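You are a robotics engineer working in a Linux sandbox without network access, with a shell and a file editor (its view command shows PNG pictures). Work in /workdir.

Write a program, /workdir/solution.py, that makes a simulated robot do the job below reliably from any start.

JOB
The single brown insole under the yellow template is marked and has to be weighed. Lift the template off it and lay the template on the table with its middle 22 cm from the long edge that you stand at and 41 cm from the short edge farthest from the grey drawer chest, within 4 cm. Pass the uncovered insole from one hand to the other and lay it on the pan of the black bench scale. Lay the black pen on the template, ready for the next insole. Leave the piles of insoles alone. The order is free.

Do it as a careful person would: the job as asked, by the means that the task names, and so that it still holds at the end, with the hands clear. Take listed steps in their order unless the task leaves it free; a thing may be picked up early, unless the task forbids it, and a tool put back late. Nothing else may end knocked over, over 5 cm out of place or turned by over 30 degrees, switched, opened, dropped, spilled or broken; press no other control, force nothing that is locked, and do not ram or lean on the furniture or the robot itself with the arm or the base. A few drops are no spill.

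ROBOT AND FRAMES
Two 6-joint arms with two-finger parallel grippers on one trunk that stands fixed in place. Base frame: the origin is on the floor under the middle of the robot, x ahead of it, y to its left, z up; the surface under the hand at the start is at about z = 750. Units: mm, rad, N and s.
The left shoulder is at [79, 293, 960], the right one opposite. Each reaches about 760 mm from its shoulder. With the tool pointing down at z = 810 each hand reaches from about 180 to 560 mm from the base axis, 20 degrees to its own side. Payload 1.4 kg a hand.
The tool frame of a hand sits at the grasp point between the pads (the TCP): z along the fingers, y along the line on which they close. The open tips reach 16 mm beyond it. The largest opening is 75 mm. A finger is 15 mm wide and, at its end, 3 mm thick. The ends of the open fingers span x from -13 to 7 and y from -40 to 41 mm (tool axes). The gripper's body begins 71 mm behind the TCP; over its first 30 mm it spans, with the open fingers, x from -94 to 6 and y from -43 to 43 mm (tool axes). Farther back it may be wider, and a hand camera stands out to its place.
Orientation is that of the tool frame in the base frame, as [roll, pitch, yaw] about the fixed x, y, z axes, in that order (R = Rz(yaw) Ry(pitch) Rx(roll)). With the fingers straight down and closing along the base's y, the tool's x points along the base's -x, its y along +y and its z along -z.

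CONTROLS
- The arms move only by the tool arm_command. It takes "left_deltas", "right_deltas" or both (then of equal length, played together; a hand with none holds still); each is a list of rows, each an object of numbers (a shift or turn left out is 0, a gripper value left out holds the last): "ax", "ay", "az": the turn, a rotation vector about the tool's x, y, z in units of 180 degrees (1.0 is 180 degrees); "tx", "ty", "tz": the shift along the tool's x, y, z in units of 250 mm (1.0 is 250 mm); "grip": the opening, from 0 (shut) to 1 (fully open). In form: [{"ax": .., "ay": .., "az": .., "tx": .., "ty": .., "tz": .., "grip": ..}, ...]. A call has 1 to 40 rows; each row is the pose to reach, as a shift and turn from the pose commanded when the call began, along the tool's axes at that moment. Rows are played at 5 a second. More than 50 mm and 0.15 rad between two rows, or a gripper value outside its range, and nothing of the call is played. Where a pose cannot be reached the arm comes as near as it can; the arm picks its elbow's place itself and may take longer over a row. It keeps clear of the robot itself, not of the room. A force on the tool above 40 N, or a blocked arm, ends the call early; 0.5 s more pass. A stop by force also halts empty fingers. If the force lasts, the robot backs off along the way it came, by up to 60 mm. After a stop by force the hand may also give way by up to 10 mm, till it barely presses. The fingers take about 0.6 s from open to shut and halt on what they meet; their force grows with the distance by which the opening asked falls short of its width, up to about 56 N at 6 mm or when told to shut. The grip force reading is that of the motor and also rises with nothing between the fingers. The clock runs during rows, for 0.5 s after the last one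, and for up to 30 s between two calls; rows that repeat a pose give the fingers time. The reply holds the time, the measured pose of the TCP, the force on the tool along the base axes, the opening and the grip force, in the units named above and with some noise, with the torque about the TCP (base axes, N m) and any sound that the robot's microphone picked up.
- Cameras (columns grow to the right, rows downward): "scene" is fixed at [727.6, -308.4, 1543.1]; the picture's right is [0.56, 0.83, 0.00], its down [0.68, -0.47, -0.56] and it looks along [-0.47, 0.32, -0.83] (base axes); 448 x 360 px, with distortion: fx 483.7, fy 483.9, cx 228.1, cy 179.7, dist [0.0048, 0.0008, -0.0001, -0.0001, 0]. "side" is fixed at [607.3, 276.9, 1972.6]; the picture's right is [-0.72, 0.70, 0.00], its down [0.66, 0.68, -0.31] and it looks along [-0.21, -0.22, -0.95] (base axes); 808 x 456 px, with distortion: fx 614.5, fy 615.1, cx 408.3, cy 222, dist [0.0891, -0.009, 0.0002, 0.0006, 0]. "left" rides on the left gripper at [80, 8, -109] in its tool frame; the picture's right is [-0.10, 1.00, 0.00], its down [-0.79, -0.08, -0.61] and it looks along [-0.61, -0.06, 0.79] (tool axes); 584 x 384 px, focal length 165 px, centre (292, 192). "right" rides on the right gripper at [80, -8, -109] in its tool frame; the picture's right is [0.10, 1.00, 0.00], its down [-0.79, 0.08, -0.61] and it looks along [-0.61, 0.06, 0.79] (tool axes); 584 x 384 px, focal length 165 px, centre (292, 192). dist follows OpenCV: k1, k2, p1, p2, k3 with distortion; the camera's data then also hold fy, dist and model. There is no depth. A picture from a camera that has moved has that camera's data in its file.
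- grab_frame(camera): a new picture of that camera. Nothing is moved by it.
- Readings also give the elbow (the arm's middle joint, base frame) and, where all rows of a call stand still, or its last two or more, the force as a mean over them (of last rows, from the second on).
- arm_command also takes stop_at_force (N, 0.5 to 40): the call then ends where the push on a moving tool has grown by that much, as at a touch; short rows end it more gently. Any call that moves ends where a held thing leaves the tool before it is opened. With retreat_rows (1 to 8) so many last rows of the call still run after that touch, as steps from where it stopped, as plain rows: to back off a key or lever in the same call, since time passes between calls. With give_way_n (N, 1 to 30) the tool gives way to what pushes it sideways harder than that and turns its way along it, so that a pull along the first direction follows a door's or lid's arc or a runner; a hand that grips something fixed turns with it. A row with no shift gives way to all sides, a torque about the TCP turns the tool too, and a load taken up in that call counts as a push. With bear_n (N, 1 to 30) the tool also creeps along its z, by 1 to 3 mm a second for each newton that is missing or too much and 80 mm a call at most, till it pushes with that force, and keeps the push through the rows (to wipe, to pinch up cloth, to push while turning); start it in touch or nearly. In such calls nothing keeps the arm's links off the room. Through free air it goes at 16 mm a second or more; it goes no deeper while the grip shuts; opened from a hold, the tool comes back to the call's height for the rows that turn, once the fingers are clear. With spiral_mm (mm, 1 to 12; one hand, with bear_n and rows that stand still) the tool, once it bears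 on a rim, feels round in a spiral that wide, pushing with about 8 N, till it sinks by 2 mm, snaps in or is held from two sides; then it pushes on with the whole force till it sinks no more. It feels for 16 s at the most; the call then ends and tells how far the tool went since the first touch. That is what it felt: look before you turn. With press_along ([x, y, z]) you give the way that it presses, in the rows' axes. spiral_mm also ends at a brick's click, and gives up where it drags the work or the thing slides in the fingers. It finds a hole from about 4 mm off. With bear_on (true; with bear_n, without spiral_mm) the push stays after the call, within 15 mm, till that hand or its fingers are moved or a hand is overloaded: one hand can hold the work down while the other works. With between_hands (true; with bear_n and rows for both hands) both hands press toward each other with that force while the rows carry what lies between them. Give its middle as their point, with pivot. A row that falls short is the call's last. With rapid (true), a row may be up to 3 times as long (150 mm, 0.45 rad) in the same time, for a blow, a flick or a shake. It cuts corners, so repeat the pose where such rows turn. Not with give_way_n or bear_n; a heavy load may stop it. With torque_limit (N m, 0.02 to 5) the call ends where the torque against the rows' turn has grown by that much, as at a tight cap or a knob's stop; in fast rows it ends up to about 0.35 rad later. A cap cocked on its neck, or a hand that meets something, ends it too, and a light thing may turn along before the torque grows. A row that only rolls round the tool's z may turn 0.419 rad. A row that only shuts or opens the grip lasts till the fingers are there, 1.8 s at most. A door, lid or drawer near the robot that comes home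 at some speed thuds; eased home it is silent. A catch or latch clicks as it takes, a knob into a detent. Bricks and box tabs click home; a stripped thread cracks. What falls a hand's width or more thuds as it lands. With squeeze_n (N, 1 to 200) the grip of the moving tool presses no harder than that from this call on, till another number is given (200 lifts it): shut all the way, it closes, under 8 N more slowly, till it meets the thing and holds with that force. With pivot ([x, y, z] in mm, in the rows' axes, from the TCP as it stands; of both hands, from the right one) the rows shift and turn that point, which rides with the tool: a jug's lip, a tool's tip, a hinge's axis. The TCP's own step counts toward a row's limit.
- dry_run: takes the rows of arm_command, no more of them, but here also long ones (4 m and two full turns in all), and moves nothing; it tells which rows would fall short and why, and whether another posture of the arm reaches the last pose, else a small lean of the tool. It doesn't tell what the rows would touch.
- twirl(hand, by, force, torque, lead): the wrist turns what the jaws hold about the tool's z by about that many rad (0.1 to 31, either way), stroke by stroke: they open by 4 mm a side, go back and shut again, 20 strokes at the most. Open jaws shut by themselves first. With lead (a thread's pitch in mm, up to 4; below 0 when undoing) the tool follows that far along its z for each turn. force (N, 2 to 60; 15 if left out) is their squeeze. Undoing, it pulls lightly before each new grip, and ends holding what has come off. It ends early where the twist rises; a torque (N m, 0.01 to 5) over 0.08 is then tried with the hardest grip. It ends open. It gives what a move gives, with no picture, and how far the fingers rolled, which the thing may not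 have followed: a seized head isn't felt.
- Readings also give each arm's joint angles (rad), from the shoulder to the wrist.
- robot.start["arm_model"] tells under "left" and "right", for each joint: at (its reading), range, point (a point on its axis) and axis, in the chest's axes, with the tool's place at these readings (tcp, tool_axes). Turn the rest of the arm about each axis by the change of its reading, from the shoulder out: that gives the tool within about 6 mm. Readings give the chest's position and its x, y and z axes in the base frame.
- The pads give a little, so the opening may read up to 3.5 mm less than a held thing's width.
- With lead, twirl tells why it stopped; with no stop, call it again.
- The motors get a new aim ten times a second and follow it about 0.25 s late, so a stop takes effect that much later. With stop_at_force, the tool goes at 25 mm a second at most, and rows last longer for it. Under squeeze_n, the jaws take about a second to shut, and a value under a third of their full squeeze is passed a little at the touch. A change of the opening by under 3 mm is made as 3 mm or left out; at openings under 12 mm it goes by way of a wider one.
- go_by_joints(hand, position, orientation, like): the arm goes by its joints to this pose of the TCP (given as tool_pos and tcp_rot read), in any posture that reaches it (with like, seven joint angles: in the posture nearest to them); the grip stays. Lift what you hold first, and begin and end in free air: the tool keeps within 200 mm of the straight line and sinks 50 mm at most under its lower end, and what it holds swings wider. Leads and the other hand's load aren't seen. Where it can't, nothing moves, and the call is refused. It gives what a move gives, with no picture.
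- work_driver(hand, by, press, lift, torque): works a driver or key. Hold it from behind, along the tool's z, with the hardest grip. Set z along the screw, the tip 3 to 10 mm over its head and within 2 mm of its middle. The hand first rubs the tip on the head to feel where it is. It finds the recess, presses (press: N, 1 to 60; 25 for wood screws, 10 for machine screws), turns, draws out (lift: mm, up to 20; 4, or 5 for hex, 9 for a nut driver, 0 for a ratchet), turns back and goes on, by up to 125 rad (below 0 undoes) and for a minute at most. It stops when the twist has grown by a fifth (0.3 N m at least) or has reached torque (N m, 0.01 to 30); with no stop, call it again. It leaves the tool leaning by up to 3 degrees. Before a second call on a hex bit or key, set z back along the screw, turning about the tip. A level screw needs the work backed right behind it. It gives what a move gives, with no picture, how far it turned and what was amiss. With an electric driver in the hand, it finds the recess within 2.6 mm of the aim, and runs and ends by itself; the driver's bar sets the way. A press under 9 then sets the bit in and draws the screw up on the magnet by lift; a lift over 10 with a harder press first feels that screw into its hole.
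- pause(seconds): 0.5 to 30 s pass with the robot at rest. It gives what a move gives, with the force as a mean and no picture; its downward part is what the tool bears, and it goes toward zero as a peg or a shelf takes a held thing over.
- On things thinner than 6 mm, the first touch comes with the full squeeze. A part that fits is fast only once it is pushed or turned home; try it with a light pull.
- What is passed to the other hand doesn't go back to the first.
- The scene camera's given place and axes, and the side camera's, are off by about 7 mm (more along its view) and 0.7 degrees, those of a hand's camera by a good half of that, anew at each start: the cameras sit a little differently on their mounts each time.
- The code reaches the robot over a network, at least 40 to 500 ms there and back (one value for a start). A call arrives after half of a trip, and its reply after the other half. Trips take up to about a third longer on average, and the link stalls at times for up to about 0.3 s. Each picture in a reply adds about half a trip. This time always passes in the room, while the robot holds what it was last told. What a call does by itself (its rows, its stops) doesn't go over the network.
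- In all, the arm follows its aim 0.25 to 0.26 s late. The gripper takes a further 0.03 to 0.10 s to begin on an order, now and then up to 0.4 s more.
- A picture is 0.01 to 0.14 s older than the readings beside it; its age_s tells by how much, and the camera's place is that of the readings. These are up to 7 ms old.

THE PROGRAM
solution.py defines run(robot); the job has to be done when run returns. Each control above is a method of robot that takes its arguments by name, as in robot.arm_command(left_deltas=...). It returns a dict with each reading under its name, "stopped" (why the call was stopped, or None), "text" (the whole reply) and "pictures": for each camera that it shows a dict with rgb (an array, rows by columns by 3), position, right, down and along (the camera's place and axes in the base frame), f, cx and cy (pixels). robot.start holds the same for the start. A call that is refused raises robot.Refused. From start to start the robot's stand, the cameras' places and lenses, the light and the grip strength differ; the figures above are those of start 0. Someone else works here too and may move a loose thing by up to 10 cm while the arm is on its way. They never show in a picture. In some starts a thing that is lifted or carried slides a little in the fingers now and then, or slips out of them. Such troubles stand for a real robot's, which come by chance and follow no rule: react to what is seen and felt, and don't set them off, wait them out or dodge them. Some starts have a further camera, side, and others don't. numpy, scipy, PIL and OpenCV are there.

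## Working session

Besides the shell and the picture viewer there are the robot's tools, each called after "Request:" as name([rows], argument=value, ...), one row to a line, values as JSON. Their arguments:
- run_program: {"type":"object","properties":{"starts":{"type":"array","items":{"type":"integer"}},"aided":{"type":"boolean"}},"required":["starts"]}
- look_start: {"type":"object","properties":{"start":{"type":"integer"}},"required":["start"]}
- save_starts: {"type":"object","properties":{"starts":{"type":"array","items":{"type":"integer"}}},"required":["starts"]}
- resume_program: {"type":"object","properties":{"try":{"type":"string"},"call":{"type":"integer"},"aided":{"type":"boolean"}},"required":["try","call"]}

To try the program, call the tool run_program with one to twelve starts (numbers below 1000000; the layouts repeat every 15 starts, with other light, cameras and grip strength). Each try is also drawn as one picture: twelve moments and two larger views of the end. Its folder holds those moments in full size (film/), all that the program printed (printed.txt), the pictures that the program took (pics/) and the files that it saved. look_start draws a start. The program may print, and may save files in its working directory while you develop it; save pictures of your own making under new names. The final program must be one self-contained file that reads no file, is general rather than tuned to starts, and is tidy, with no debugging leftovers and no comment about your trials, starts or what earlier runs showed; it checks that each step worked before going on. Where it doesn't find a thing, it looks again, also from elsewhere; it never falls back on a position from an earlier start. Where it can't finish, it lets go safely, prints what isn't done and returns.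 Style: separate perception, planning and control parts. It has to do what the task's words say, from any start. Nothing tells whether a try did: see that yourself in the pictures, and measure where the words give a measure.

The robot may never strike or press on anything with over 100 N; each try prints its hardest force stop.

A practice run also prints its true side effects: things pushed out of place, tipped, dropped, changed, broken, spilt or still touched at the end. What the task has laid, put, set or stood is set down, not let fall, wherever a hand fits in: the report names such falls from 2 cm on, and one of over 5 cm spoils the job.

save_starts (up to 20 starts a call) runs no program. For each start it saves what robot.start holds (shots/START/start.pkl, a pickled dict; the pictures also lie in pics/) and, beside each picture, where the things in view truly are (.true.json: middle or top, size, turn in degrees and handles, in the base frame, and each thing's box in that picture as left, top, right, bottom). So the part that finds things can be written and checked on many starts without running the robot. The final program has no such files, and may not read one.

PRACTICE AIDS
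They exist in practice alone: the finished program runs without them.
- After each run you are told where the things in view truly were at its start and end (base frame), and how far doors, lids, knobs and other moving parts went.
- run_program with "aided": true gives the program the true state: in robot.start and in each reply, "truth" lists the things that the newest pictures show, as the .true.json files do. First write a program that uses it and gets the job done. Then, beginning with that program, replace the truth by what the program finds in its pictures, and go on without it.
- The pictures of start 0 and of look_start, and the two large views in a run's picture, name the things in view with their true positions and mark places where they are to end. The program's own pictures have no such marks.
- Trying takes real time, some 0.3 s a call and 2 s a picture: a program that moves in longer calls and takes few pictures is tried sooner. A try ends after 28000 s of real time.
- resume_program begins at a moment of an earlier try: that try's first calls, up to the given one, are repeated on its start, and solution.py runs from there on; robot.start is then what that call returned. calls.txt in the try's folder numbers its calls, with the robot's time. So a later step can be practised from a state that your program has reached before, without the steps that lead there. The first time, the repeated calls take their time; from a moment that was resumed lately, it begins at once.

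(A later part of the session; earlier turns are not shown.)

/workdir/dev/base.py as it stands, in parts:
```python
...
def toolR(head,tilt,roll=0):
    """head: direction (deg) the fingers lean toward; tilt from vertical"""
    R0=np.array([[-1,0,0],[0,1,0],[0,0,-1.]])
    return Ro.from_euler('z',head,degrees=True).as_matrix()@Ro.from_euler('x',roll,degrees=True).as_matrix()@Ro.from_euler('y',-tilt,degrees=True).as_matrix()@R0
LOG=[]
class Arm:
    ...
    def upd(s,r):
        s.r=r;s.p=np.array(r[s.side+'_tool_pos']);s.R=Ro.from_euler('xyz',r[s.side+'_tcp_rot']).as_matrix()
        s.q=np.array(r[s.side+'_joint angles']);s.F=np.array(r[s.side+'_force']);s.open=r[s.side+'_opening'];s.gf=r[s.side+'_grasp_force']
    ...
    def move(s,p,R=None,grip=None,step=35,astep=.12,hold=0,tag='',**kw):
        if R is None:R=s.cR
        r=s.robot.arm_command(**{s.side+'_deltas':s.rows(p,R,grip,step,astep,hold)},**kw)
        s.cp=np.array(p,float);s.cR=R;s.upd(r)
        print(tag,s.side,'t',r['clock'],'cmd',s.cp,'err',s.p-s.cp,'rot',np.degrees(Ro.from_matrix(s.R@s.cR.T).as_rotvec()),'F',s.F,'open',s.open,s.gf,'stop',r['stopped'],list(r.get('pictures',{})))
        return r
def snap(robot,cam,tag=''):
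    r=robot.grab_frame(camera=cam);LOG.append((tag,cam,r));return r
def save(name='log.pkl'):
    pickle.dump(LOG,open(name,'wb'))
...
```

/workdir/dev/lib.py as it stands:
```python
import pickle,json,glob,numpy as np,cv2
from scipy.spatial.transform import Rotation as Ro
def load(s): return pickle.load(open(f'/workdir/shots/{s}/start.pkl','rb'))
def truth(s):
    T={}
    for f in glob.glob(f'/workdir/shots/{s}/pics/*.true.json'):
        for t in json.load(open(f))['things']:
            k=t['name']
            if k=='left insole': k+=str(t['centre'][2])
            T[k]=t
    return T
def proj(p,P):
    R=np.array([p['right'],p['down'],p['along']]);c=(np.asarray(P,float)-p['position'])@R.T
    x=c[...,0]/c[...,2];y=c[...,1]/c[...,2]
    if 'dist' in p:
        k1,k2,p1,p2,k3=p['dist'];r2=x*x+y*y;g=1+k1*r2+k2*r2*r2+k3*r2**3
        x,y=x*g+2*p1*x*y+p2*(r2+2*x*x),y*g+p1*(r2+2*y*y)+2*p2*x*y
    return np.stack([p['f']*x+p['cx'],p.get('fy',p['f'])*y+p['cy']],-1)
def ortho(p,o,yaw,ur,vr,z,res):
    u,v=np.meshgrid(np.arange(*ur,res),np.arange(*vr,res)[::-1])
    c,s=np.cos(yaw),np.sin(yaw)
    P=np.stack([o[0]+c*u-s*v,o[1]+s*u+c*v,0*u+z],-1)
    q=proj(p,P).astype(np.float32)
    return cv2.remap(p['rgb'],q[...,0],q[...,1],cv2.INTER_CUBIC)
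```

View /workdir/dev/out/t.png

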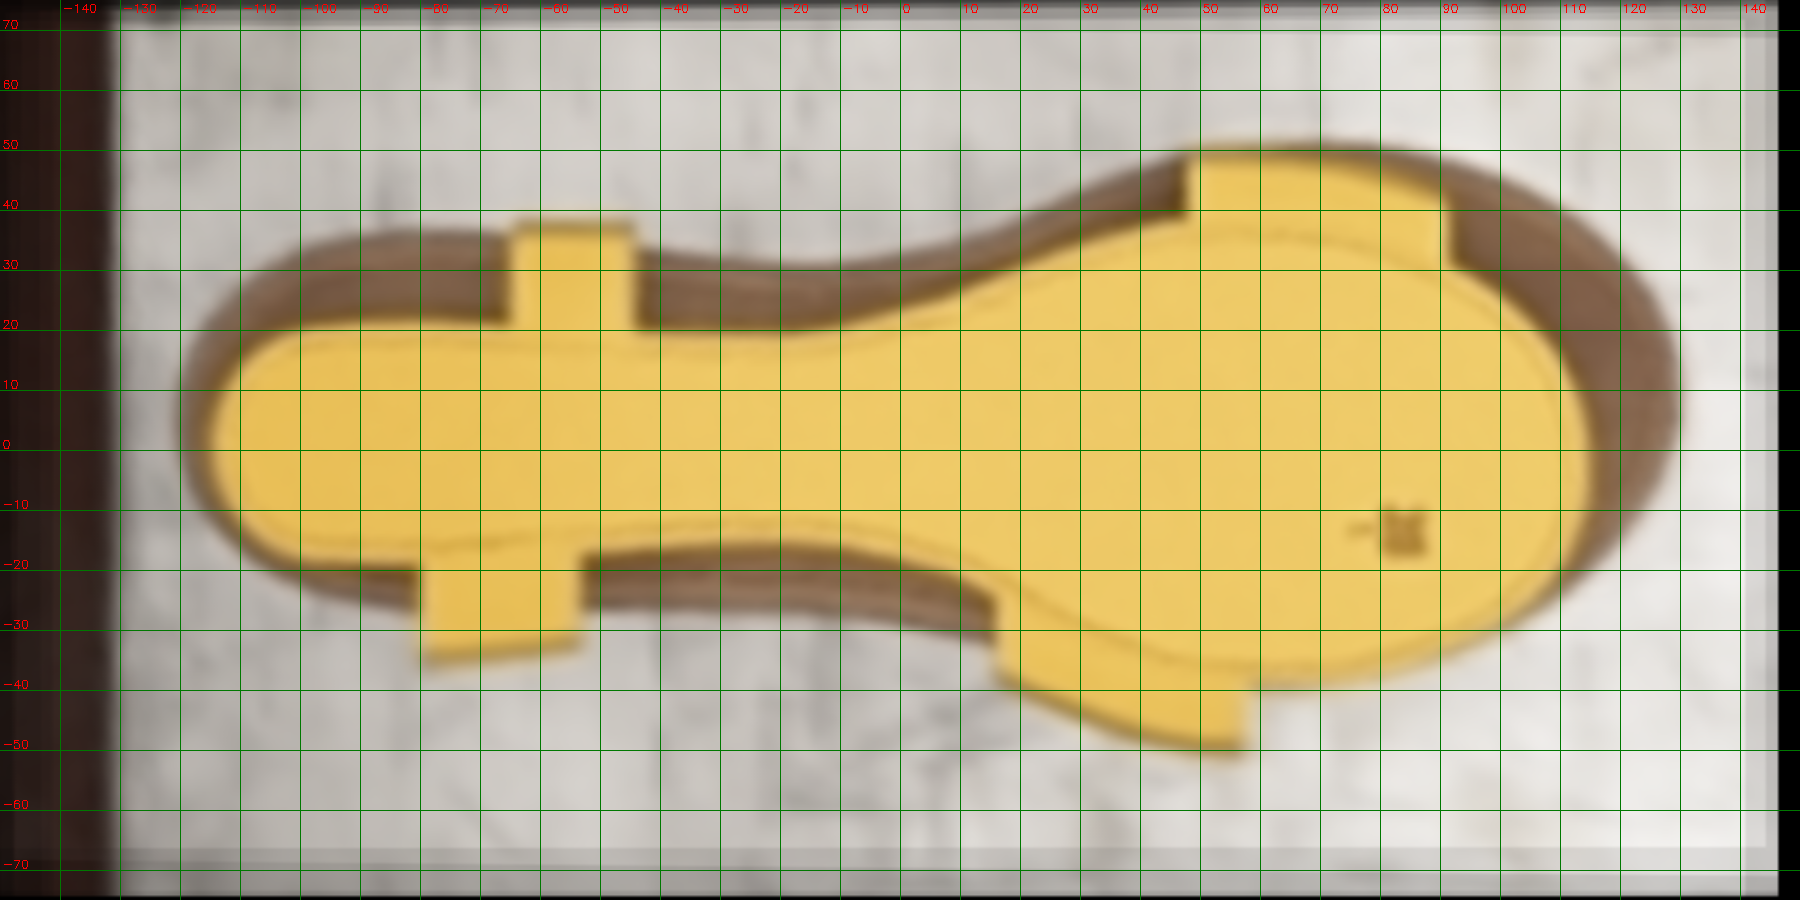

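```bash
cd /workdir/dev; cat > trk.py <<'E'
import numpy as np,cv2
from scipy.spatial.transform import Rotation as Ro
np.set_printoptions(precision=1,suppress=True,linewidth=200)
def rot(v): return cv2.Rodrigues(np.asarray(v,float))[0]
def rotvec(R): return Ro.from_matrix(R).as_rotvec()
def pose(p=(0,0,0),R=np.eye(3)):
    T=np.eye(4);T[:3,:3]=R;T[:3,3]=p;return T
inv=np.linalg.inv
def app(T,P): return np.asarray(P)@T[:3,:3].T+T[:3,3]
class View:
    def __init__(s,p):
        s.rgb=p['rgb'].astype(np.float32);s.T=pose(p['position'],Ro.from_matrix(np.array([p['right'],p['down'],p['along']]).T).as_matrix())
        s.f=np.array([p['f'],p.get('fy',p['f'])]);s.c=np.array([p['cx'],p['cy']])-.5;s.dist=p.get('dist')
    def pc(s,c):
        z=np.maximum(c[...,2:],1e-3);q=c[...,:2]/z
        if s.dist is not None:
            k1,k2=s.dist[:2];r2=(q*q).sum(-1,keepdims=True);q=q*(1+k1*r2+k2*r2*r2)
        return q*s.f+s.c
    def project(s,P): return s.pc(app(inv(s.T),P))
def yellow(rgb):
    r,g,b=np.moveaxis(rgb,-1,0)
    return np.clip(((g-b)-.75*(r-g))/(r+g+b+150)/.12,0,1.2)
def brown(rgb):
    r,g,b=np.moveaxis(rgb,-1,0)
    return np.clip((r-b)/(r+b+60)/.2,0,1.2)
class Shape:
    def __init__(s,V,step=4):
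        V=np.array(V,float);s.V=V
        s.top=V[:,:3];s.bot=np.c_[V[:,0],V[:,1]+(V[:,4] if V.shape[1]>4 else 0),V[:,3]]
        n=len(V);L=np.linalg.norm(np.roll(V[:,:2],-1,0)-V[:,:2],axis=1)
        s.i=np.concatenate([np.full(int(round(l/step)),i) for i,l in enumerate(L)]).astype(int)
        s.t=np.concatenate([(np.arange(int(round(l/step)))+.5)/max(1,int(round(l/step))) for l in L])[:,None]
        s.j=(s.i+1)%n
    def lerp(s,A): return A[s.i]*(1-s.t)+A[s.j]*s.t
    def contour(s,view,M):
        """M: object in camera"""
        eye=inv(M)[:3,3];top=s.lerp(s.top);bot=s.lerp(s.bot);tan=s.top[s.j]-s.top[s.i];tan/=np.linalg.norm(tan,axis=1)[:,None]
        low=(np.cross(tan,top-bot)*(eye-top)).sum(1)>0
        P=np.where(low[:,None],bot,top);C=app(M,P)
        uv=view.pc(C);d=view.pc(app(M,P+tan*.5))-uv;ln=np.linalg.norm(d,axis=1);d/=ln[:,None]+1e-9
        n=np.c_[-d[:,1],d[:,0]]
        H,W=view.rgb.shape[:2]
        ok=(C[:,2]>15)&(uv[:,0]>2)&(uv[:,0]<W-3)&(uv[:,1]>2)&(uv[:,1]<H-3)
        m=np.zeros((H,W),np.uint8);a=view.pc(app(M,s.top));b=view.pc(app(M,s.bot))
        fx=lambda x:np.round(np.clip(x,-3000,3000)*16).astype(np.int32)
        cv2.fillPoly(m,[fx(a)],1,shift=4)
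        for q in np.stack([a,np.roll(a,-1,0),np.roll(b,-1,0),b],1): cv2.fillConvexPoly(m,fx(q),1,shift=4)
        o=np.round(np.clip(uv+2*n,0,[W-1,H-1])).astype(int)
        ok&=m[o[:,1],o[:,0]]==0
        return P,uv,n,ok,low,ln*2
def samp(F,uv): return cv2.remap(F,uv[...,0].astype(np.float32),uv[...,1].astype(np.float32),cv2.INTER_LINEAR,borderMode=cv2.BORDER_REPLICATE)
def edges(F,uv,n,reach):
    st=.5;k=np.arange(-reach-2,reach+2.01,st)
    p=samp(F,uv[:,None]+k[None,:,None]*n[:,None])
    w=np.array([.5,1,1,.6,0,-.6,-1,-1,-.5]);w/=w[:4].sum()
    g=np.lib.stride_tricks.sliding_window_view(p,9,axis=1)@w;k=k[4:-4]
    i=np.clip(np.argmax(g*(1-.3*(k/reach)**2),1),1,len(k)-2);r=np.arange(len(g))
    a,b,c=g[r,i-1],g[r,i],g[r,i+1]
    return k[i]+st*np.clip(.5*(a-c)/np.minimum(a-2*b+c,-1e-6),-1,1),b
def fit(view,shape,F,T0,reaches=(20,14,10,6,4,3,2,2),sig=(50,50,30,.15,.15,.5),hide=None):
    T=T0.copy();Ci=inv(view.T);sig=np.array(sig,float)
    for reach in reaches:
        M=Ci@T;P,uv,n,ok,low,ln=shape.contour(view,M)
        if hide is not None: ok&=samp(hide,uv[None])[0]<.5
        P,uv,n,ln=P[ok],uv[ok],n[ok],ln[ok]
        d,s=edges(F,uv,n,reach);tg=uv+n*d[:,None];good=s>.25
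        for it in range(4):
            W=app(T,P);u0=view.pc(app(Ci,W));r=((tg-u0)*n).sum(1)
            J=[]
            for k in range(6):
                e=np.zeros(3);e[k%3]=1
                dW=e*.1 if k<3 else np.cross(e,W-T[:3,3])*1e-3
                J.append(((view.pc(app(Ci,W+dW))-u0)*n).sum(1)/(.1 if k<3 else 1e-3))
            J=np.array(J).T;c=max(.6,reach/3)
            w=good*np.minimum(ln*4/3,1)/(1+(r/c)**2)/(c*c)
            x=np.r_[T[:3,3]-T0[:3,3],rotvec(T[:3,:3]@T0[:3,:3].T)]
            Hs=J.T@(J*w[:,None])+np.diag(sig**-2)
            dx=np.linalg.solve(Hs,J.T@(w*r)-x/sig**2)
            T=pose(T[:3,3]+dx[:3],rot(dx[3:])@T[:3,:3])
    return T,dict(frac=np.mean(good&(abs(r)<1.2)),n=len(r),rms=np.sqrt(np.mean(r[good&(abs(r)<1.5)]**2)),idx=np.nonzero(ok)[0],low=low[ok],tg=tg,nn=n,good=good,r=r,sd=np.sqrt(np.diag(inv(Hs))),ln=ln)
def draw(view,shape,T,sc=2,im=None,col=(255,0,0)):
    if im is None: im=cv2.resize(view.rgb[:,:,::-1].astype(np.uint8),None,fx=sc,fy=sc,interpolation=cv2.INTER_CUBIC)
    P,uv,n,ok,low,_=shape.contour(view,inv(view.T)@T)
    for u,l in zip(uv[ok],low[ok]): cv2.circle(im,tuple(np.round(((u+.5)*sc-.5)*16).astype(int)),14,(0,0,255) if l else col,-1,cv2.LINE_AA,4)
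    return im
def plate(pts): return [(x,y,0,-3,0) for x,y in pts]
def leg(pts,s): return [(pts[0][0],pts[0][1]-s*1.5,0,-3,0)]+[(x,y,-1,-13,3.5*s) for x,y in pts]+[(pts[-1][0],pts[-1][1]-s*1.5,0,-3,0)]
TPL0=(plate([(-115,1),(-114.3,-3.5),(-112.5,-8),(-108,-13.5),(-100,-18),(-90,-19),(-80,-19.3)])+leg([(-80,-35.5),(-53,-33)],-1)+plate([(-53,-17.3),(-40,-16),(-25,-15.3),(-10,-16.3),(0,-18.5),(10,-22),(16,-25)])
 +leg([(16,-38.5),(30,-45),(45,-49.5),(57.5,-50.5)],-1)+plate([(57.5,-39.5),(70,-39.3),(85,-36.5),(100,-29),(110,-18),(114,-10),(115,-2),(113,9),(107,20),(100,27),(91.5,32)])
 +leg([(91.5,42),(80,46.5),(65,49.5),(48,49.5)],1)+plate([(48,38.5),(35,35.5),(20,30.5),(5,24.5),(-10,20.5),(-25,19.3),(-44,19.7)])+leg([(-44,38),(-64.5,38.5)],1)+plate([(-64.5,21),(-85,21.7),(-100,20),(-108,16),(-112.5,10.5),(-114.4,5.5)]))
E
cat > f1.py <<'E'
from trk import *
import pickle
from lib import truth
S=Shape(TPL0);out=[];ims=[]
for run,s in (('003_start0',0),('002_start4',4)):
    L=pickle.load(open(f'../runs/{run}/log.pkl','rb'));c=np.array(truth(s)['left marking template']['centre'])
    Tt=pose(c+[0,0,6.5],rot([0,0,-np.pi/4])@rot([np.radians(3),0,0]))
    for tag,cam,r in L[1:]:
        if cam!='left':continue
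        v=View(r['pictures']['left']);F=yellow(v.rgb)
        T,q=fit(v,S,F,Tt,reaches=(30,20,20,14,10,6,4,3,2,2))
        E=Tt@inv(T) # true = E read
        tcp=v.T@pose([0,0,135])
        print(tag,'frac %.2f n %d rms %.2f'%(q['frac'],q['n'],q['rms']),'rot',np.degrees(rotvec(E[:3,:3])),'dtcp',(E@tcp)[:3,3]-tcp[:3,3],'sd',q['sd'][:3],np.degrees(q['sd'][3:]))
        out.append((v,T));ims.append(draw(v,S,T)[:460,200:1000])
pickle.dump(out,open('out/tplviews.pkl','wb'))
cv2.imwrite('out/t.png',np.vstack([np.hstack([ims[i] for i in k]) for k in ((2,6),(7,13))]))
E
python3 f1.py
```

```text
-45_20_90 frac 0.78 n 122 rms 0.68 rot [4.7 0.9 0.5] dtcp [ 0.4 -0.7  3.1] sd [0.2 0.2 0.6] [0.4 0.4 0.1]
-45_35_100 frac 0.77 n 144 rms 0.61 rot [1.6 0.5 1.2] dtcp [-1.8  0.2 -3.5] sd [0.3 0.3 0.4] [0.3 0.3 0.1]
-45_35_60 frac 0.74 n 148 rms 0.71 rot [1.5 0.4 1.3] dtcp [-0.9 -0.3 -2.6] sd [0.3 0.3 0.3] [0.2 0.2 0.1]
-45_35_35 frac 0.65 n 156 rms 0.63 rot [2.4 0.  1.1] dtcp [ 0.1 -2.1 -1.9] sd [0.2 0.2 0.2] [0.3 0.3 0.1]
-10_20_70 frac 0.74 n 134 rms 0.67 rot [ 3.3 -0.5  1.2] dtcp [-0.4  0.9  0.8] sd [0.3 0.1 0.5] [0.4 0.4 0.2]
10_25_70 frac 0.80 n 132 rms 0.62 rot [ 3.8 -0.6  1.7] dtcp [-0.7  0.7  1.7] sd [0.2 0.1 0.3] [0.2 0.3 0.1]
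45_20_70 frac 0.77 n 152 rms 0.66 rot [ 3.8 -1.3  1.1] dtcp [-0.7 -1.   1.8] sd [0.2 0.2 0.3] [0.2 0.2 0.1]
45_20_70 frac 0.72 n 152 rms 0.68 rot [ 4.3 -1.3  1.7] dtcp [0.  2.6 0.3] sd [0.2 0.1 0.2] [0.3 0.2 0.1]
45_35_70 frac 0.72 n 148 rms 0.57 rot [ 3.7 -1.6  2.2] dtcp [1.1 2.4 2.1] sd [0.2 0.2 0.2] [0.2 0.2 0.2]
45_35_50 frac 0.69 n 148 rms 0.57 rot [ 3.2 -1.4  2.5] dtcp [0.1 2.2 2.3] sd [0.4 0.2 0.2] [0.2 0.2 0.3]
45_35_50 frac 0.67 n 143 rms 0.65 rot [ 3.2 -1.6  2.1] dtcp [3.  4.4 2.3] sd [0.3 0.2 0.2] [0.2 0.2 0.2]
-45_20_120 frac 0.78 n 139 rms 0.70 rot [1.8 0.7 0.8] dtcp [-0.3  0.7 -1.1] sd [0.2 0.2 0.8] [0.5 0.4 0.1]
-80_20_70 frac 0.72 n 148 rms 0.62 rot [2.8 0.9 0.5] dtcp [-0.6  1.   1.1] sd [0.1 0.2 0.3] [0.3 0.3 0.1]
-110_20_80 frac 0.71 n 154 rms 0.67 rot [3.  1.5 0. ] dtcp [1.6 3.5 0.8] sd [0.2 0.2 0.3] [0.3 0.3 0.1]
-110_25_70 frac 0.69 n 155 rms 0.64 rot [ 2.8  1.1 -0. ] dtcp [-1.2  2.3  1.2] sd [0.2 0.2 0.3] [0.2 0.2 0.1]
-45_20_140 frac 0.78 n 138 rms 0.70 rot [2.3 1.  1.1] dtcp [ 0.7  1.2 -0.7] sd [0.2 0.3 0.9] [0.6 0.4 0.1]
a frac 0.83 n 156 rms 0.53 rot [ 0.  -1.6 -0.3] dtcp [-2.   1.5 -1.9] sd [0.4 0.4 0.9] [0.5 0.5 0.1]
h100 frac 0.79 n 149 rms 0.63 rot [ 0.6 -1.2 -0.1] dtcp [-2.6  0.9  2.5] sd [0.3 0.3 0.6] [0.4 0.4 0.1]
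h60 frac 0.71 n 153 rms 0.59 rot [ 1.7 -2.3 -0.3] dtcp [-3.  -4.3  1.4] sd [0.2 0.2 0.3] [0.3 0.2 0.1]
h35 frac 0.72 n 151 rms 0.68 rot [ 1.2 -1.2  0.1] dtcp [-3.9 -1.7  4.5] sd [0.2 0.3 0.3] [0.2 0.2 0.1]
g50 frac 0.60 n 153 rms 0.50 rot [ 1.5 -1.3 -0.1] dtcp [-2.1 -3.4  4. ] sd [0.2 0.2 0.2] [0.3 0.3 0.1]
g30 frac 0.59 n 153 rms 0.63 rot [ 1.7 -2.3 -0.1] dtcp [-2.5 -4.3  2.7] sd [0.2 0.2 0.2] [0.3 0.3 0.1]
g0 frac 0.65 n 154 rms 0.59 rot [ 1.6 -2.3 -0.1] dtcp [-2.3 -4.   2.7] sd [0.2 0.2 0.2] [0.3 0.2 0.1]
```

```bash
cd /workdir/dev; cat > ba.py <<'E'
from trk import *
import pickle,copy
def bundle(views,Ts,build,x0,sig,feat,iters=6,hides=None,reaches=(4,3,2,2),verbose=True):
    x=x0.copy();Fs=[feat(v) for v in views];Ts=list(Ts)
    for it in range(iters):
        S=Shape(build(x),3);A=np.diag(1/sig**2);b=(x0-x)/sig**2
        A=np.pad(A,(0,1));A[-1,-1]=1;b=np.r_[b,0];fr=[];rm=[]
        dV=[]
        for k in range(len(x)):
            y=x.copy();y[k]+=.05;V=np.array(build(y));S2=copy.copy(S);S2.top=V[:,:3];S2.bot=np.c_[V[:,0],V[:,1]+(V[:,4] if V.shape[1]>4 else 0),V[:,3]]
            dV.append((S2.lerp(S2.top),S2.lerp(S2.bot)))
        for i,(v,F) in enumerate(zip(views,Fs)):
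            T,q=fit(v,S,F,Ts[i],reaches=reaches,hide=None if hides is None else hides[i]);Ts[i]=T;fr.append(q['frac']);rm.append(q['rms'])
            pick=lambda t,bb:np.where(q['low'][:,None],bb[q['idx']],t[q['idx']])
            P=pick(S.lerp(S.top),S.lerp(S.bot));pr=lambda P,T:v.project(app(T,P));u0=pr(P,T);n=q['nn'];r=((q['tg']-u0)*n).sum(1)
            Jx=np.array([((pr(pick(*d),T)-u0)*n).sum(1)/.05 for d in dV]+[np.ones(len(r))]).T
            Jp=np.array([((pr(P,T@(pose(np.eye(3)[k]*.05) if k<3 else pose(R=rot(np.eye(3)[k-3]*1e-3))))-u0)*n).sum(1)/(.05 if k<3 else 1e-3) for k in range(6)]).T
            w=q['good']*np.minimum(q['ln']*4/3,1)/(1+(r/.8)**2)/.3
            Hp=np.linalg.inv(Jp.T@(Jp*w[:,None]));B=Jx.T@(Jp*w[:,None])
            A+=Jx.T@(Jx*w[:,None])-B@Hp@B.T;b+=Jx.T@(w*r)-B@Hp@(Jp.T@(w*r))
        A2=A[:-1,:-1];dx=np.linalg.solve(A2,b[:-1]);x+=dx
        if verbose: print(it,'frac %.2f rms %.2f'%(np.mean(fr),np.mean(rm)),'bias %.2f'%np.linalg.solve(A,b)[-1],'step %.2f'%abs(dx).max())
    return x,Ts
E
cat > f2.py <<'E'
from ba import *
data=pickle.load(open('out/tplviews.pkl','rb'))[:20]
V0=np.array(TPL0,float);n=len(V0)
isleg=V0[:,3]<-5
# remove helper vertices next to legs: they follow the leg
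helper=~isleg&(np.roll(isleg,1)|np.roll(isleg,-1))
t=np.roll(V0[:,:2],-1,0)-np.roll(V0[:,:2],1,0);t/=np.linalg.norm(t,axis=1)[:,None];N=np.c_[t[:,1],-t[:,0]]
sides=[-80,-53,16,57.5,91.5,48,-44,-64.5]
onside=np.array([V0[:,0]==s for s in sides]).T
N[onside.any(1)|isleg]=[0,1]
def build(x):
    V=V0.copy();V[:,:2]+=N*x[:n,None];V[:,0]+=onside@x[n:n+8]
    V[~isleg,3]+=x[-4];V[isleg,2]+=x[-3];V[isleg,3]+=x[-2];V[isleg,4]+=np.sign(V0[isleg,4])*x[-1]
    for i in np.nonzero(helper)[0]:
        j=(i+1)%n if isleg[(i+1)%n] else i-1
        V[i,1]=V[j,1]-1.5*np.sign(V0[j,4])
    return V
x0=np.zeros(n+12);sig=np.r_[np.full(n,1.),np.full(8,1.),2,2,2,2];sig[0]=.02;sig[np.argmax(V0[:,0])]=.02
x0[0]=.5;x0[np.argmax(V0[:,0])]=.5
x,Ts=bundle([d[0] for d in data],[d[1] for d in data],build,x0,sig,lambda v:yellow(v.rgb),8)
V=build(x);print(V.round(1).tolist());print(x[-4:]);np.save('out/tpl.npy',V)
S=Shape(V);ims=[draw(d[0],S,T)[:460,200:1000] for d,T in zip(data,Ts)]
cv2.imwrite('out/t.png',np.vstack([np.hstack([ims[i] for i in k]) for k in ((2,6),(7,13))]))
E
python3 f2.py
```

```text
0 frac 0.73 rms 0.63 bias -0.03 step 2.42
1 frac 0.86 rms 0.51 bias 0.01 step 1.59
2 frac 0.90 rms 0.48 bias 0.02 step 0.80
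3 frac 0.91 rms 0.46 bias 0.05 step 0.43
4 frac 0.91 rms 0.47 bias 0.06 step 0.27
5 frac 0.91 rms 0.47 bias 0.07 step 0.15
6 frac 0.91 rms 0.47 bias 0.09 step 0.16
7 frac 0.91 rms 0.47 bias 0.09 step 0.13
[[-115.5, 1.0, 0.0, -1.4, 0.0], [-114.9, -3.7, 0.0, -1.4, 0.0], [-113.4, -8.6, 0.0, -1.4, 0.0], [-108.9, -14.6, 0.0, -1.4, 0.0], [-100.2, -18.6, 0.0, -1.4, 0.0], [-90.0, -19.3, 0.0, -1.4, 0.0], [-79.9, -20.0, 0.0, -1.4, 0.0], [-79.9, -33.5, 0.0, -1.4, 0.0], [-79.9, -35.0, -0.7, -7.8, -2.1], [-51.2, -32.2, -0.7, -7.8, -2.1], [-51.2, -30.7, 0.0, -1.4, 0.0], [-51.2, -18.5, 0.0, -1.4, 0.0], [-39.9, -17.4, 0.0, -1.4, 0.0], [-25.0, -16.2, 0.0, -1.4, 0.0], [-10.0, -16.7, 0.0, -1.4, 0.0], [-0.1, -18.9, 0.0, -1.4, 0.0], [10.1, -21.7, 0.0, -1.4, 0.0], [16.9, -26.0, 0.0, -1.4, 0.0], [16.9, -35.1, 0.0, -1.4, 0.0], [16.9, -36.6, -0.7, -7.8, -2.1], [30.0, -43.2, -0.7, -7.8, -2.1], [45.0, -48.2, -0.7, -7.8, -2.1], [58.5, -49.5, -0.7, -7.8, -2.1], [58.5, -48.0, 0.0, -1.4, 0.0], [58.5, -39.6, 0.0, -1.4, 0.0], [70.1, -40.6, 0.0, -1.4, 0.0], [85.2, -37.2, 0.0, -1.4, 0.0], [100.4, -29.6, 0.0, -1.4, 0.0], [111.0, -18.7, 0.0, -1.4, 0.0], [114.0, -10.0, 0.0, -1.4, 0.0], [115.5, -2.0, 0.0, -1.4, 0.0], [113.5, 9.2, 0.0, -1.4, 0.0], [107.2, 20.2, 0.0, -1.4, 0.0], [99.7, 26.6, 0.0, -1.4, 0.0], [91.9, 32.3, 0.0, -1.4, 0.0], [91.9, 39.4, 0.0, -1.4, 0.0], [91.9, 40.9, -0.7, -7.8, 2.1], [80.0, 45.4, -0.7, -7.8, 2.1], [65.0, 48.3, -0.7, -7.8, 2.1], [47.3, 48.8, -0.7, -7.8, 2.1], [47.3, 47.3, 0.0, -1.4, 0.0], [47.3, 40.2, 0.0, -1.4, 0.0], [34.7, 36.6, 0.0, -1.4, 0.0], [19.8, 31.0, 0.0, -1.4, 0.0], [4.8, 25.0, 0.0, -1.4, 0.0], [-10.1, 21.1, 0.0, -1.4, 0.0], [-25.0, 20.1, 0.0, -1.4, 0.0], [-41.4, 21.1, 0.0, -1.4, 0.0], [-41.4, 35.5, 0.0, -1.4, 0.0], [-41.4, 37.0, -0.7, -7.8, 2.1], [-63.9, 37.7, -0.7, -7.8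, 2.1], [-63.9, 36.2, 0.0, -1.4, 0.0], [-63.9, 22.3, 0.0, -1.4, 0.0], [-85.0, 22.2, 0.0, -1.4, 0.0], [-100.2, 21.0, 0.0, -1.4, 0.0], [-108.8, 17.0, 0.0, -1.4, 0.0], [-113.4, 11.1, 0.0, -1.4, 0.0], [-115.0, 5.6, 0.0, -1.4, 0.0]]
[ 1.6  0.3  5.2 -1.4]
```

View /workdir/dev/out/t.png

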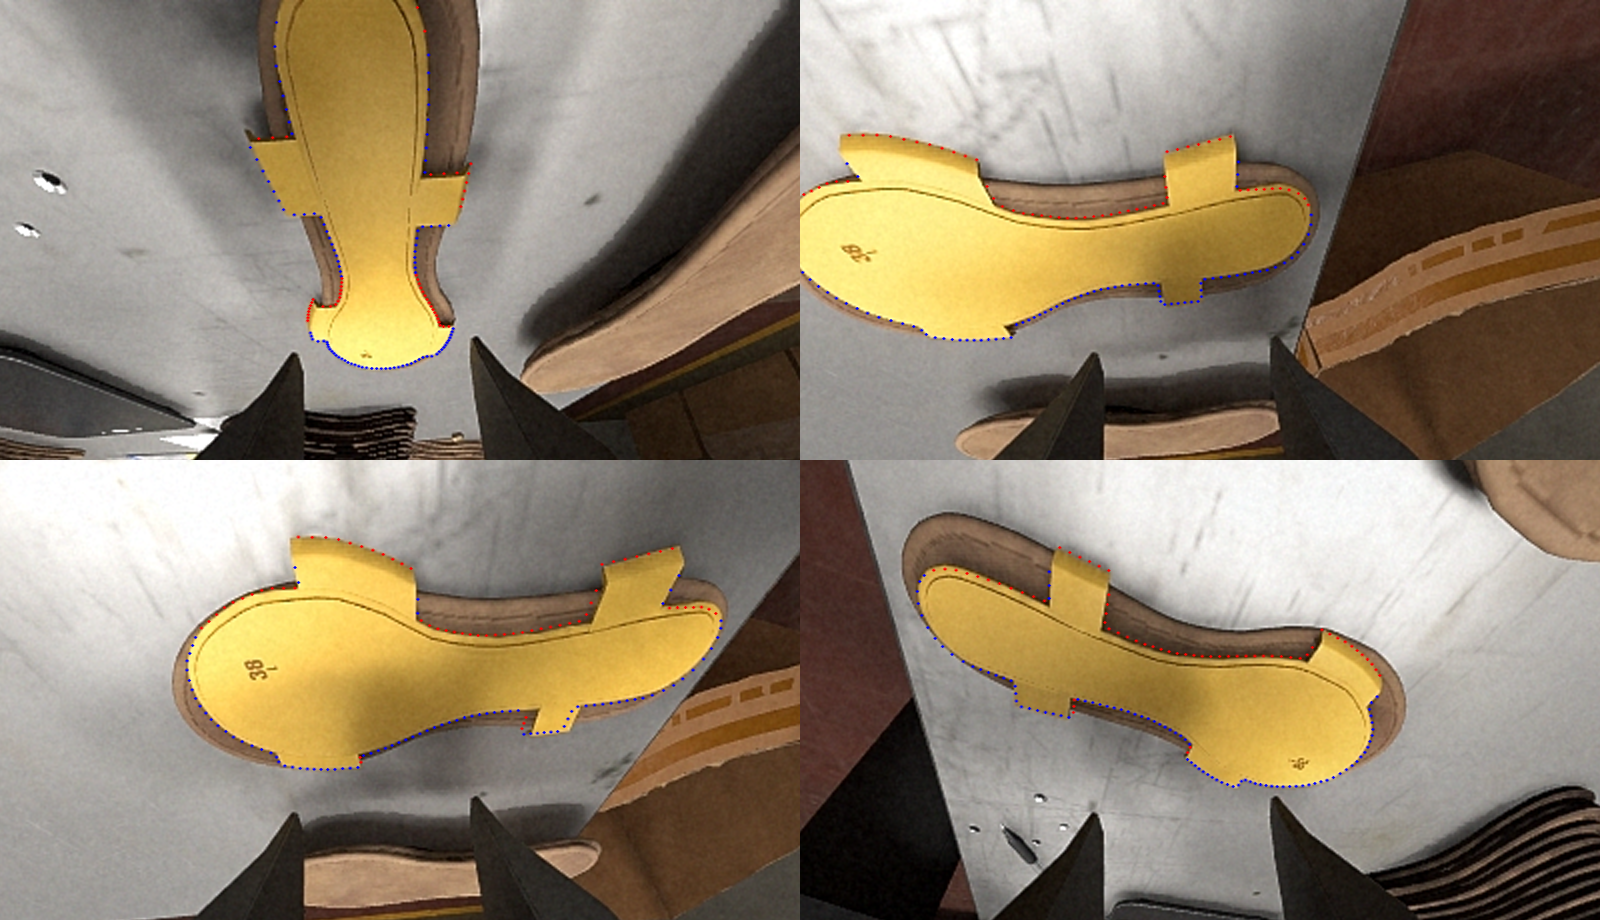

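```bash
cd /workdir/dev; python3 - <<'E'
s=open('f2.py').read()
s=s.replace("    return V\n","    z=np.interp(V[:,0],KN,x[n+8:n+8+len(KN)]);V[:,2]+=z;V[:,3]+=z\n    return V\n")
s=s.replace("def build","KN=[-115,-90,-60,-30,0,30,60,90,115]\ndef build")
s=s.replace("np.zeros(n+12)","np.zeros(n+12+len(KN))").replace("np.full(8,1.),","np.full(8,1.),[3,3,3,3,3,.01,3,.01,3],")
s=s.replace("print(V.round(1).tolist());","print(x[n:n+8],x[n+8:-4]);")
open('f2.py','w').write(s)
E
python3 f2.py
```

```text
0 frac 0.73 rms 0.63 bias -0.03 step 3.29
1 frac 0.92 rms 0.44 bias 0.09 step 1.91
2 frac 0.98 rms 0.34 bias 0.11 step 0.58
3 frac 0.98 rms 0.32 bias 0.11 step 0.16
4 frac 0.99 rms 0.32 bias 0.11 step 0.17
5 frac 0.98 rms 0.32 bias 0.12 step 0.14
6 frac 0.98 rms 0.32 bias 0.13 step 0.19
7 frac 0.99 rms 0.31 bias 0.14 step 0.07
[-0.   0.6 -0.2  0.9  0.5 -0.8  1.  -0.3] [ 0.8  2.3  5.   4.2  1.7 -0.   0.   0.   0.2]
[ 1.8  0.2  6.4 -1.1]
```

```bash
cd /workdir/dev; sed -i 's/^KN=.*/KN=[-115,-100,-80,-64,-50,-40,-25,-10,5,17,35,60,90,115]/; s/\[3,3,3,3,3,.01,3,.01,3\]/[3,3,3,3,3,3,3,3,3,3,.01,3,.01,3]/' f2.py; python3 f2.py | tail -3; cat > g1.py <<'E'
from trk import *
from lib import load
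ims=[]
for side in ('left','right'):
  for s in (0,6,7,10,2,4):
    d=load(s);v=View(d['pictures'][side]);Tt=pose(d[side+'_tool_pos'],Ro.from_euler('xyz',d[side+'_tcp_rot']).as_matrix())
    X=inv(Tt)@v.T
    if s==0: print(np.array2string(X,precision=4))
    sc=3;x0,y0=215,150
    im=cv2.resize((255*(v.rgb[y0:y0+100,x0:x0+160,::-1]/255)**.6).astype(np.uint8),None,fx=sc,fy=sc,interpolation=cv2.INTER_CUBIC)
    for P in [(x,y,z) for x,z in ((0,0),(0,16),(7,0),(-13,16)) for y in (-37.5,37.5)]:
        u=v.project(app(Tt,np.array([P],float)))[0]-[x0,y0];cv2.circle(im,tuple(np.round((u+.5)*sc).astype(int)),2,{(0,0):(0,0,255),(0,16):(0,255,0),(7,0):(255,0,0),(-13,16):(0,255,255)}[P[0],P[2]],-1)
    ims.append(im)
cv2.imwrite('out/t.png',np.vstack([np.hstack(ims[i:i+3]) for i in range(0,12,3)]))
E
python3 g1.py
```

```text
7 frac 0.99 rms 0.32 bias 0.17 step 0.08
[ 0.   0.6 -0.2  0.9  0.6 -0.9  0.9 -0.2] [ 0.8  1.9  3.3  4.5  5.2  4.8  3.5  2.7  1.4  0.8 -0.   0.1  0.   0.3]
[ 2.   0.1  6.5 -1.2]
[[  -0.0947   -0.7872   -0.6094   80.1457]
 [   0.9955   -0.075    -0.0579    8.102 ]
 [  -0.0002   -0.6122    0.7907 -109.4973]
 [   0.        0.        0.        1.    ]]
[[   0.0989   -0.7871   -0.6089   79.6049]
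 [   0.9951    0.078     0.0608   -7.6425]
 [  -0.0004   -0.6119    0.7909 -109.1444]
 [   0.        0.        0.        1.    ]]
```

View /workdir/dev/out/t.png

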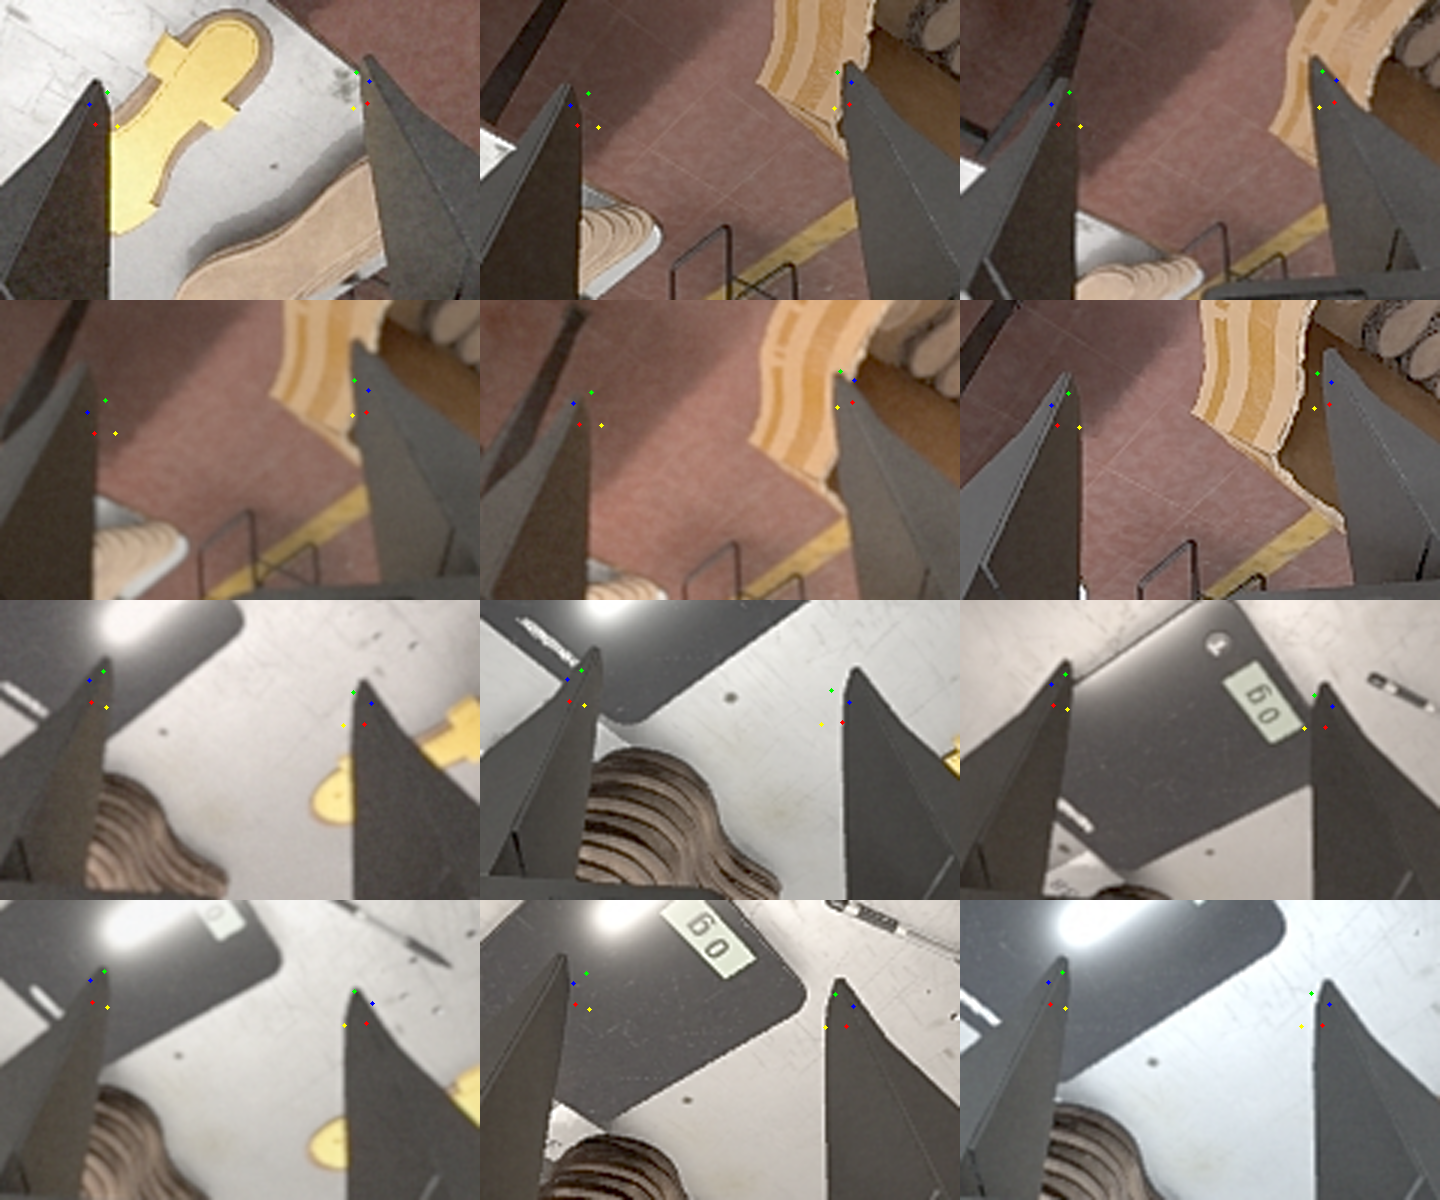

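```bash
cd /workdir; cat > dev/e3.py <<'E'
def run(robot):
    LOG.append(('start','all',robot.start))
    t=T(robot.start,'left marking template');c=np.array(t['centre']);yaw=t['yaw']
    ax=np.array([1,-1,0])/2**.5;u=np.array([1,1,0])/2**.5
    L=Arm(robot,'left');Rr=Arm(robot,'right')
    Rr.move([300,-350,1000])
    g=c-130*u+20*ax;g[2]=750
    L.move(g+[0,0,150],toolR(-45,20));L.move(g-60*ax+[0,0,45],toolR(-45,10))
    for o in (75,50,25):
        r=L.move(L.cp,grip=o,hold=2);f=snap(robot,'left',o);f['reading']=r
    L.move(g+[0,0,60],toolR(-45,35),grip=45)
    for i in range(4): L.move(L.cp+[0,0,-4],tag='dn')
    r=robot.pause(seconds=2);L.upd(r);print('pause',L.p-L.cp)
    for i in range(6): L.move(L.cp+[0,0,3],tag='up')
    for i in range(4): L.move(L.cp+2*u,tag='u+')
    for i in range(4): L.move(L.cp-2*u,tag='u-')
    for i in range(14): L.move(L.cp+[0,0,-6],tag='touch')
    L.move(g+[0,0,150],grip=75);L.move([350,350,950],toolR(0,0))
    g=c-200*u-40*ax;g[2]=750
    Rr.move(g+[0,0,150],toolR(20,10));Rr.move(g+[0,0,50],toolR(20,10))
    for o in (75,50,25):
        r=Rr.move(Rr.cp,grip=o,hold=2);f=snap(robot,'right',o);f['reading']=r
    Rr.move(g+[0,0,150])
    save()
E
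cat dev/base.py dev/e3.py > solution.py
```

```text
(no output)
```

Request:
run_program(starts=[3], aided=true)

```text
start 3: the program ran to its end; ended at 57 s after 54 calls; force stops 0; side effects: none; picture: runs/004_start3/film.png
truly, at the start (base frame, mm): left marking template middle [537.0, 134.0, 759.0], turned -45.0 degrees; table marking spot top [516.0, -49.0, 750.0], turned -135.0 degrees; right insole middle [545.0, 135.0, 756.0], turned -45.0 degrees; bench scale pan top [416.0, -190.0, 768.0], turned -135.0 degrees; pen middle [341.0, 24.0, 755.0], turned -108.0 degrees; bench scale tare button middle [303.0, -155.0, 769.0], slid to -0.0 (shut 0.0, open 2.0); bench scale middle [403.0, -177.0, 759.0], turned -135.0 degrees; paper slip middle [576.0, -237.0, 751.0], its own corners [[568.0, -193.0, 750.0], [532.0, -228.0, 750.0], [585.0, -281.0, 750.0], [620.0, -245.0, 750.0]], 100% lying open; marked left insole middle [308.0, -444.0, 805.0], turned 136.0 degrees; marked left insole middle [308.0, -454.0, 818.0], turned 132.0 degrees; marked left insole middle [311.0, -460.0, 824.0], turned 131.0 degrees; marked left insole middle [314.0, -457.0, 812.0], turned 132.0 degrees; marked left insole middle [318.0, -447.0, 793.0], turned 136.0 degrees; marked left insole middle [324.0, -432.0, 768.0], turned 137.0 degrees; marked left insole middle [321.0, -452.0, 799.0], turned 135.0 degrees; marked left insole middle [327.0, -450.0, 787.0], turned 138.0 degrees
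truly, at the end (base frame, mm): left marking template middle [537.0, 134.0, 759.0], turned -45.0 degrees; table marking spot top [516.0, -49.0, 750.0], turned -135.0 degrees; right insole middle [545.0, 135.0, 756.0], turned -45.0 degrees; bench scale pan top [416.0, -190.0, 768.0], turned -135.0 degrees; pen middle [341.0, 24.0, 755.0], turned -108.0 degrees; bench scale tare button middle [303.0, -155.0, 769.0], slid to -0.0 (shut 0.0, open 2.0); bench scale middle [403.0, -177.0, 759.0], turned -135.0 degrees; wedge insole middle [667.0, -147.0, 790.0], turned -145.0 degrees; paper slip middle [576.0, -237.0, 751.0], its own corners [[568.0, -193.0, 750.0], [532.0, -228.0, 750.0], [585.0, -281.0, 750.0], [620.0, -245.0, 750.0]], 100% lying open; wedge insole middle [671.0, -159.0, 812.0], turned -147.0 degrees; wedge insole middle [672.0, -136.0, 774.0], turned -143.0 degrees; wedge insole middle [673.0, -151.0, 797.0], turned -146.0 degrees; wedge insole middle [672.0, -147.0, 782.0], turned -141.0 degrees; wedge insole middle [671.0, -134.0, 759.0], turned -142.0 degrees; left insole middle [644.0, 238.0, 785.0], turned -45.0 degrees; wedge insole middle [677.0, -163.0, 820.0], turned -146.0 degrees
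truly, parts that move: bench scale tare button slides from 0 (shut) to 2 (open) mm: -0 at the start, -0 to -0 on the way, -0 at the end
9 794. ] err [ 1.7 -0.1  5.9] rot [-0.1 -0.4 -0.4] F [0.6 0.1 1.9] open 45.0 0.0 stop None []
touch left t 33.4 cmd [459.2  27.9 788. ] err [ 1.5 -0.3  6.5] rot [-0.1 -0.4 -0.4] F [0.5 0.5 1.5] open 45.0 0.0 stop None []
touch left t 34.3 cmd [459.2  27.9 782. ] err [1.9 0.4 6. ] rot [-0.  -0.4 -0.2] F [-3.3  1.   2.5] open 45.0 0.1 stop None []
touch left t 35.1 cmd [459.2  27.9 776. ] err [2.5 0.5 6.3] rot [-0.  -0.4 -0.2] F [-4.2  2.2  2.9] open 45.0 0.0 stop None []
touch left t 36.0 cmd [459.2  27.9 770. ] err [ 2.3 -0.9  7. ] rot [-0.1 -0.5 -0.3] F [-0.3  0.2  2.5] open 45.0 0.2 stop None []
touch left t 36.8 cmd [459.2  27.9 764. ] err [ 1.5 -0.2  5.4] rot [ 0.1 -0.3 -0.2] F [-1.1  0.1  1.7] open 45.0 0.1 stop None []
touch left t 37.7 cmd [459.2  27.9 758. ] err [ 2.5 -1.   6.7] rot [-0.1 -0.4 -0.4] F [-0.3  0.2  5.4] open 45.0 0.1 stop None []
touch left t 38.6 cmd [459.2  27.9 752. ] err [ 2.7 -0.9 12.6] rot [-0.1 -0.4 -0.4] F [-0.8  1.9  5.9] open 45.0 0.1 stop None []
touch left t 39.4 cmd [459.2  27.9 746. ] err [ 2.7 -1.  18.3] rot [-0.1 -0.4 -0.4] F [-4.   2.5 10.1] open 45.0 0.0 stop None []
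touch left t 40.3 cmd [459.2  27.9 740. ] err [ 2.5 -1.6 23.7] rot [-0.4 -0.3 -0.5] F [-5.3  3.7 13.1] open 45.0 0.0 stop None []
touch left t 41.2 cmd [459.2  27.9 734. ] err [ 2.5 -1.7 29.4] rot [-0.4 -0.3 -0.4] F [-7.8  6.4 16.2] open 45.0 0.1 stop None []
touch left t 42.0 cmd [459.2  27.9 728. ] err [ 2.4 -1.7 35.2] rot [-0.5 -0.4 -0.4] F [-10.2   7.7  19.9] open 45.0 0.0 stop None []
 left t 43.7 cmd [459.2  27.9 900. ] err [ 1.   4.  -7.9] rot [0.7 0.4 0. ] F [-0.1  0.6 -2.4] open 75.0 0.0 stop None []
 left t 46.4 cmd [350. 350. 950.] err [-0.8 -2.6  0.6] rot [-0.2 -0.5  0.3] F [-6.2 -1.  -2. ] open 75.0 0.0 stop None []
 right t 49.5 cmd [367.3  20.9 900. ] err [-0.9 -1.5  3.5] rot [ 0.5 -0.3  0.3] F [-6.3 -6.6 -2. ] open 75.0 0.0 stop None []
 right t 50.7 cmd [367.3  20.9 800. ] err [0.1 2.  7.9] rot [ 0.7 -0.5  0.4] F [1.4 1.5 1.4] open 75.0 0.0 stop None []
 right t 52.0 cmd [367.3  20.9 800. ] err [0.2 1.7 7.8] rot [ 0.7 -0.4  0.3] F [0.1 0.5 1.3] open 75.0 0.1 stop None []
 right t 53.6 cmd [367.3  20.9 800. ] err [0.4 1.5 7.7] rot [ 0.7 -0.4  0.2] F [-0.3  0.3  1.8] open 49.9 0.1 stop None []
 right t 55.3 cmd [367.3  20.9 800. ] err [0.5 1.6 8. ] rot [ 0.7 -0.4  0.2] F [ 0.3 -0.4  1.8] open 25.1 0.1 stop None []
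 right t 56.8 cmd [367.3  20.9 900. ] err [-1.  -1.  -8.4] rot [-0.5  0.7  0.3] F [-3.8 -4.3 -2.5] open 25.1 0.0 stop None []
```

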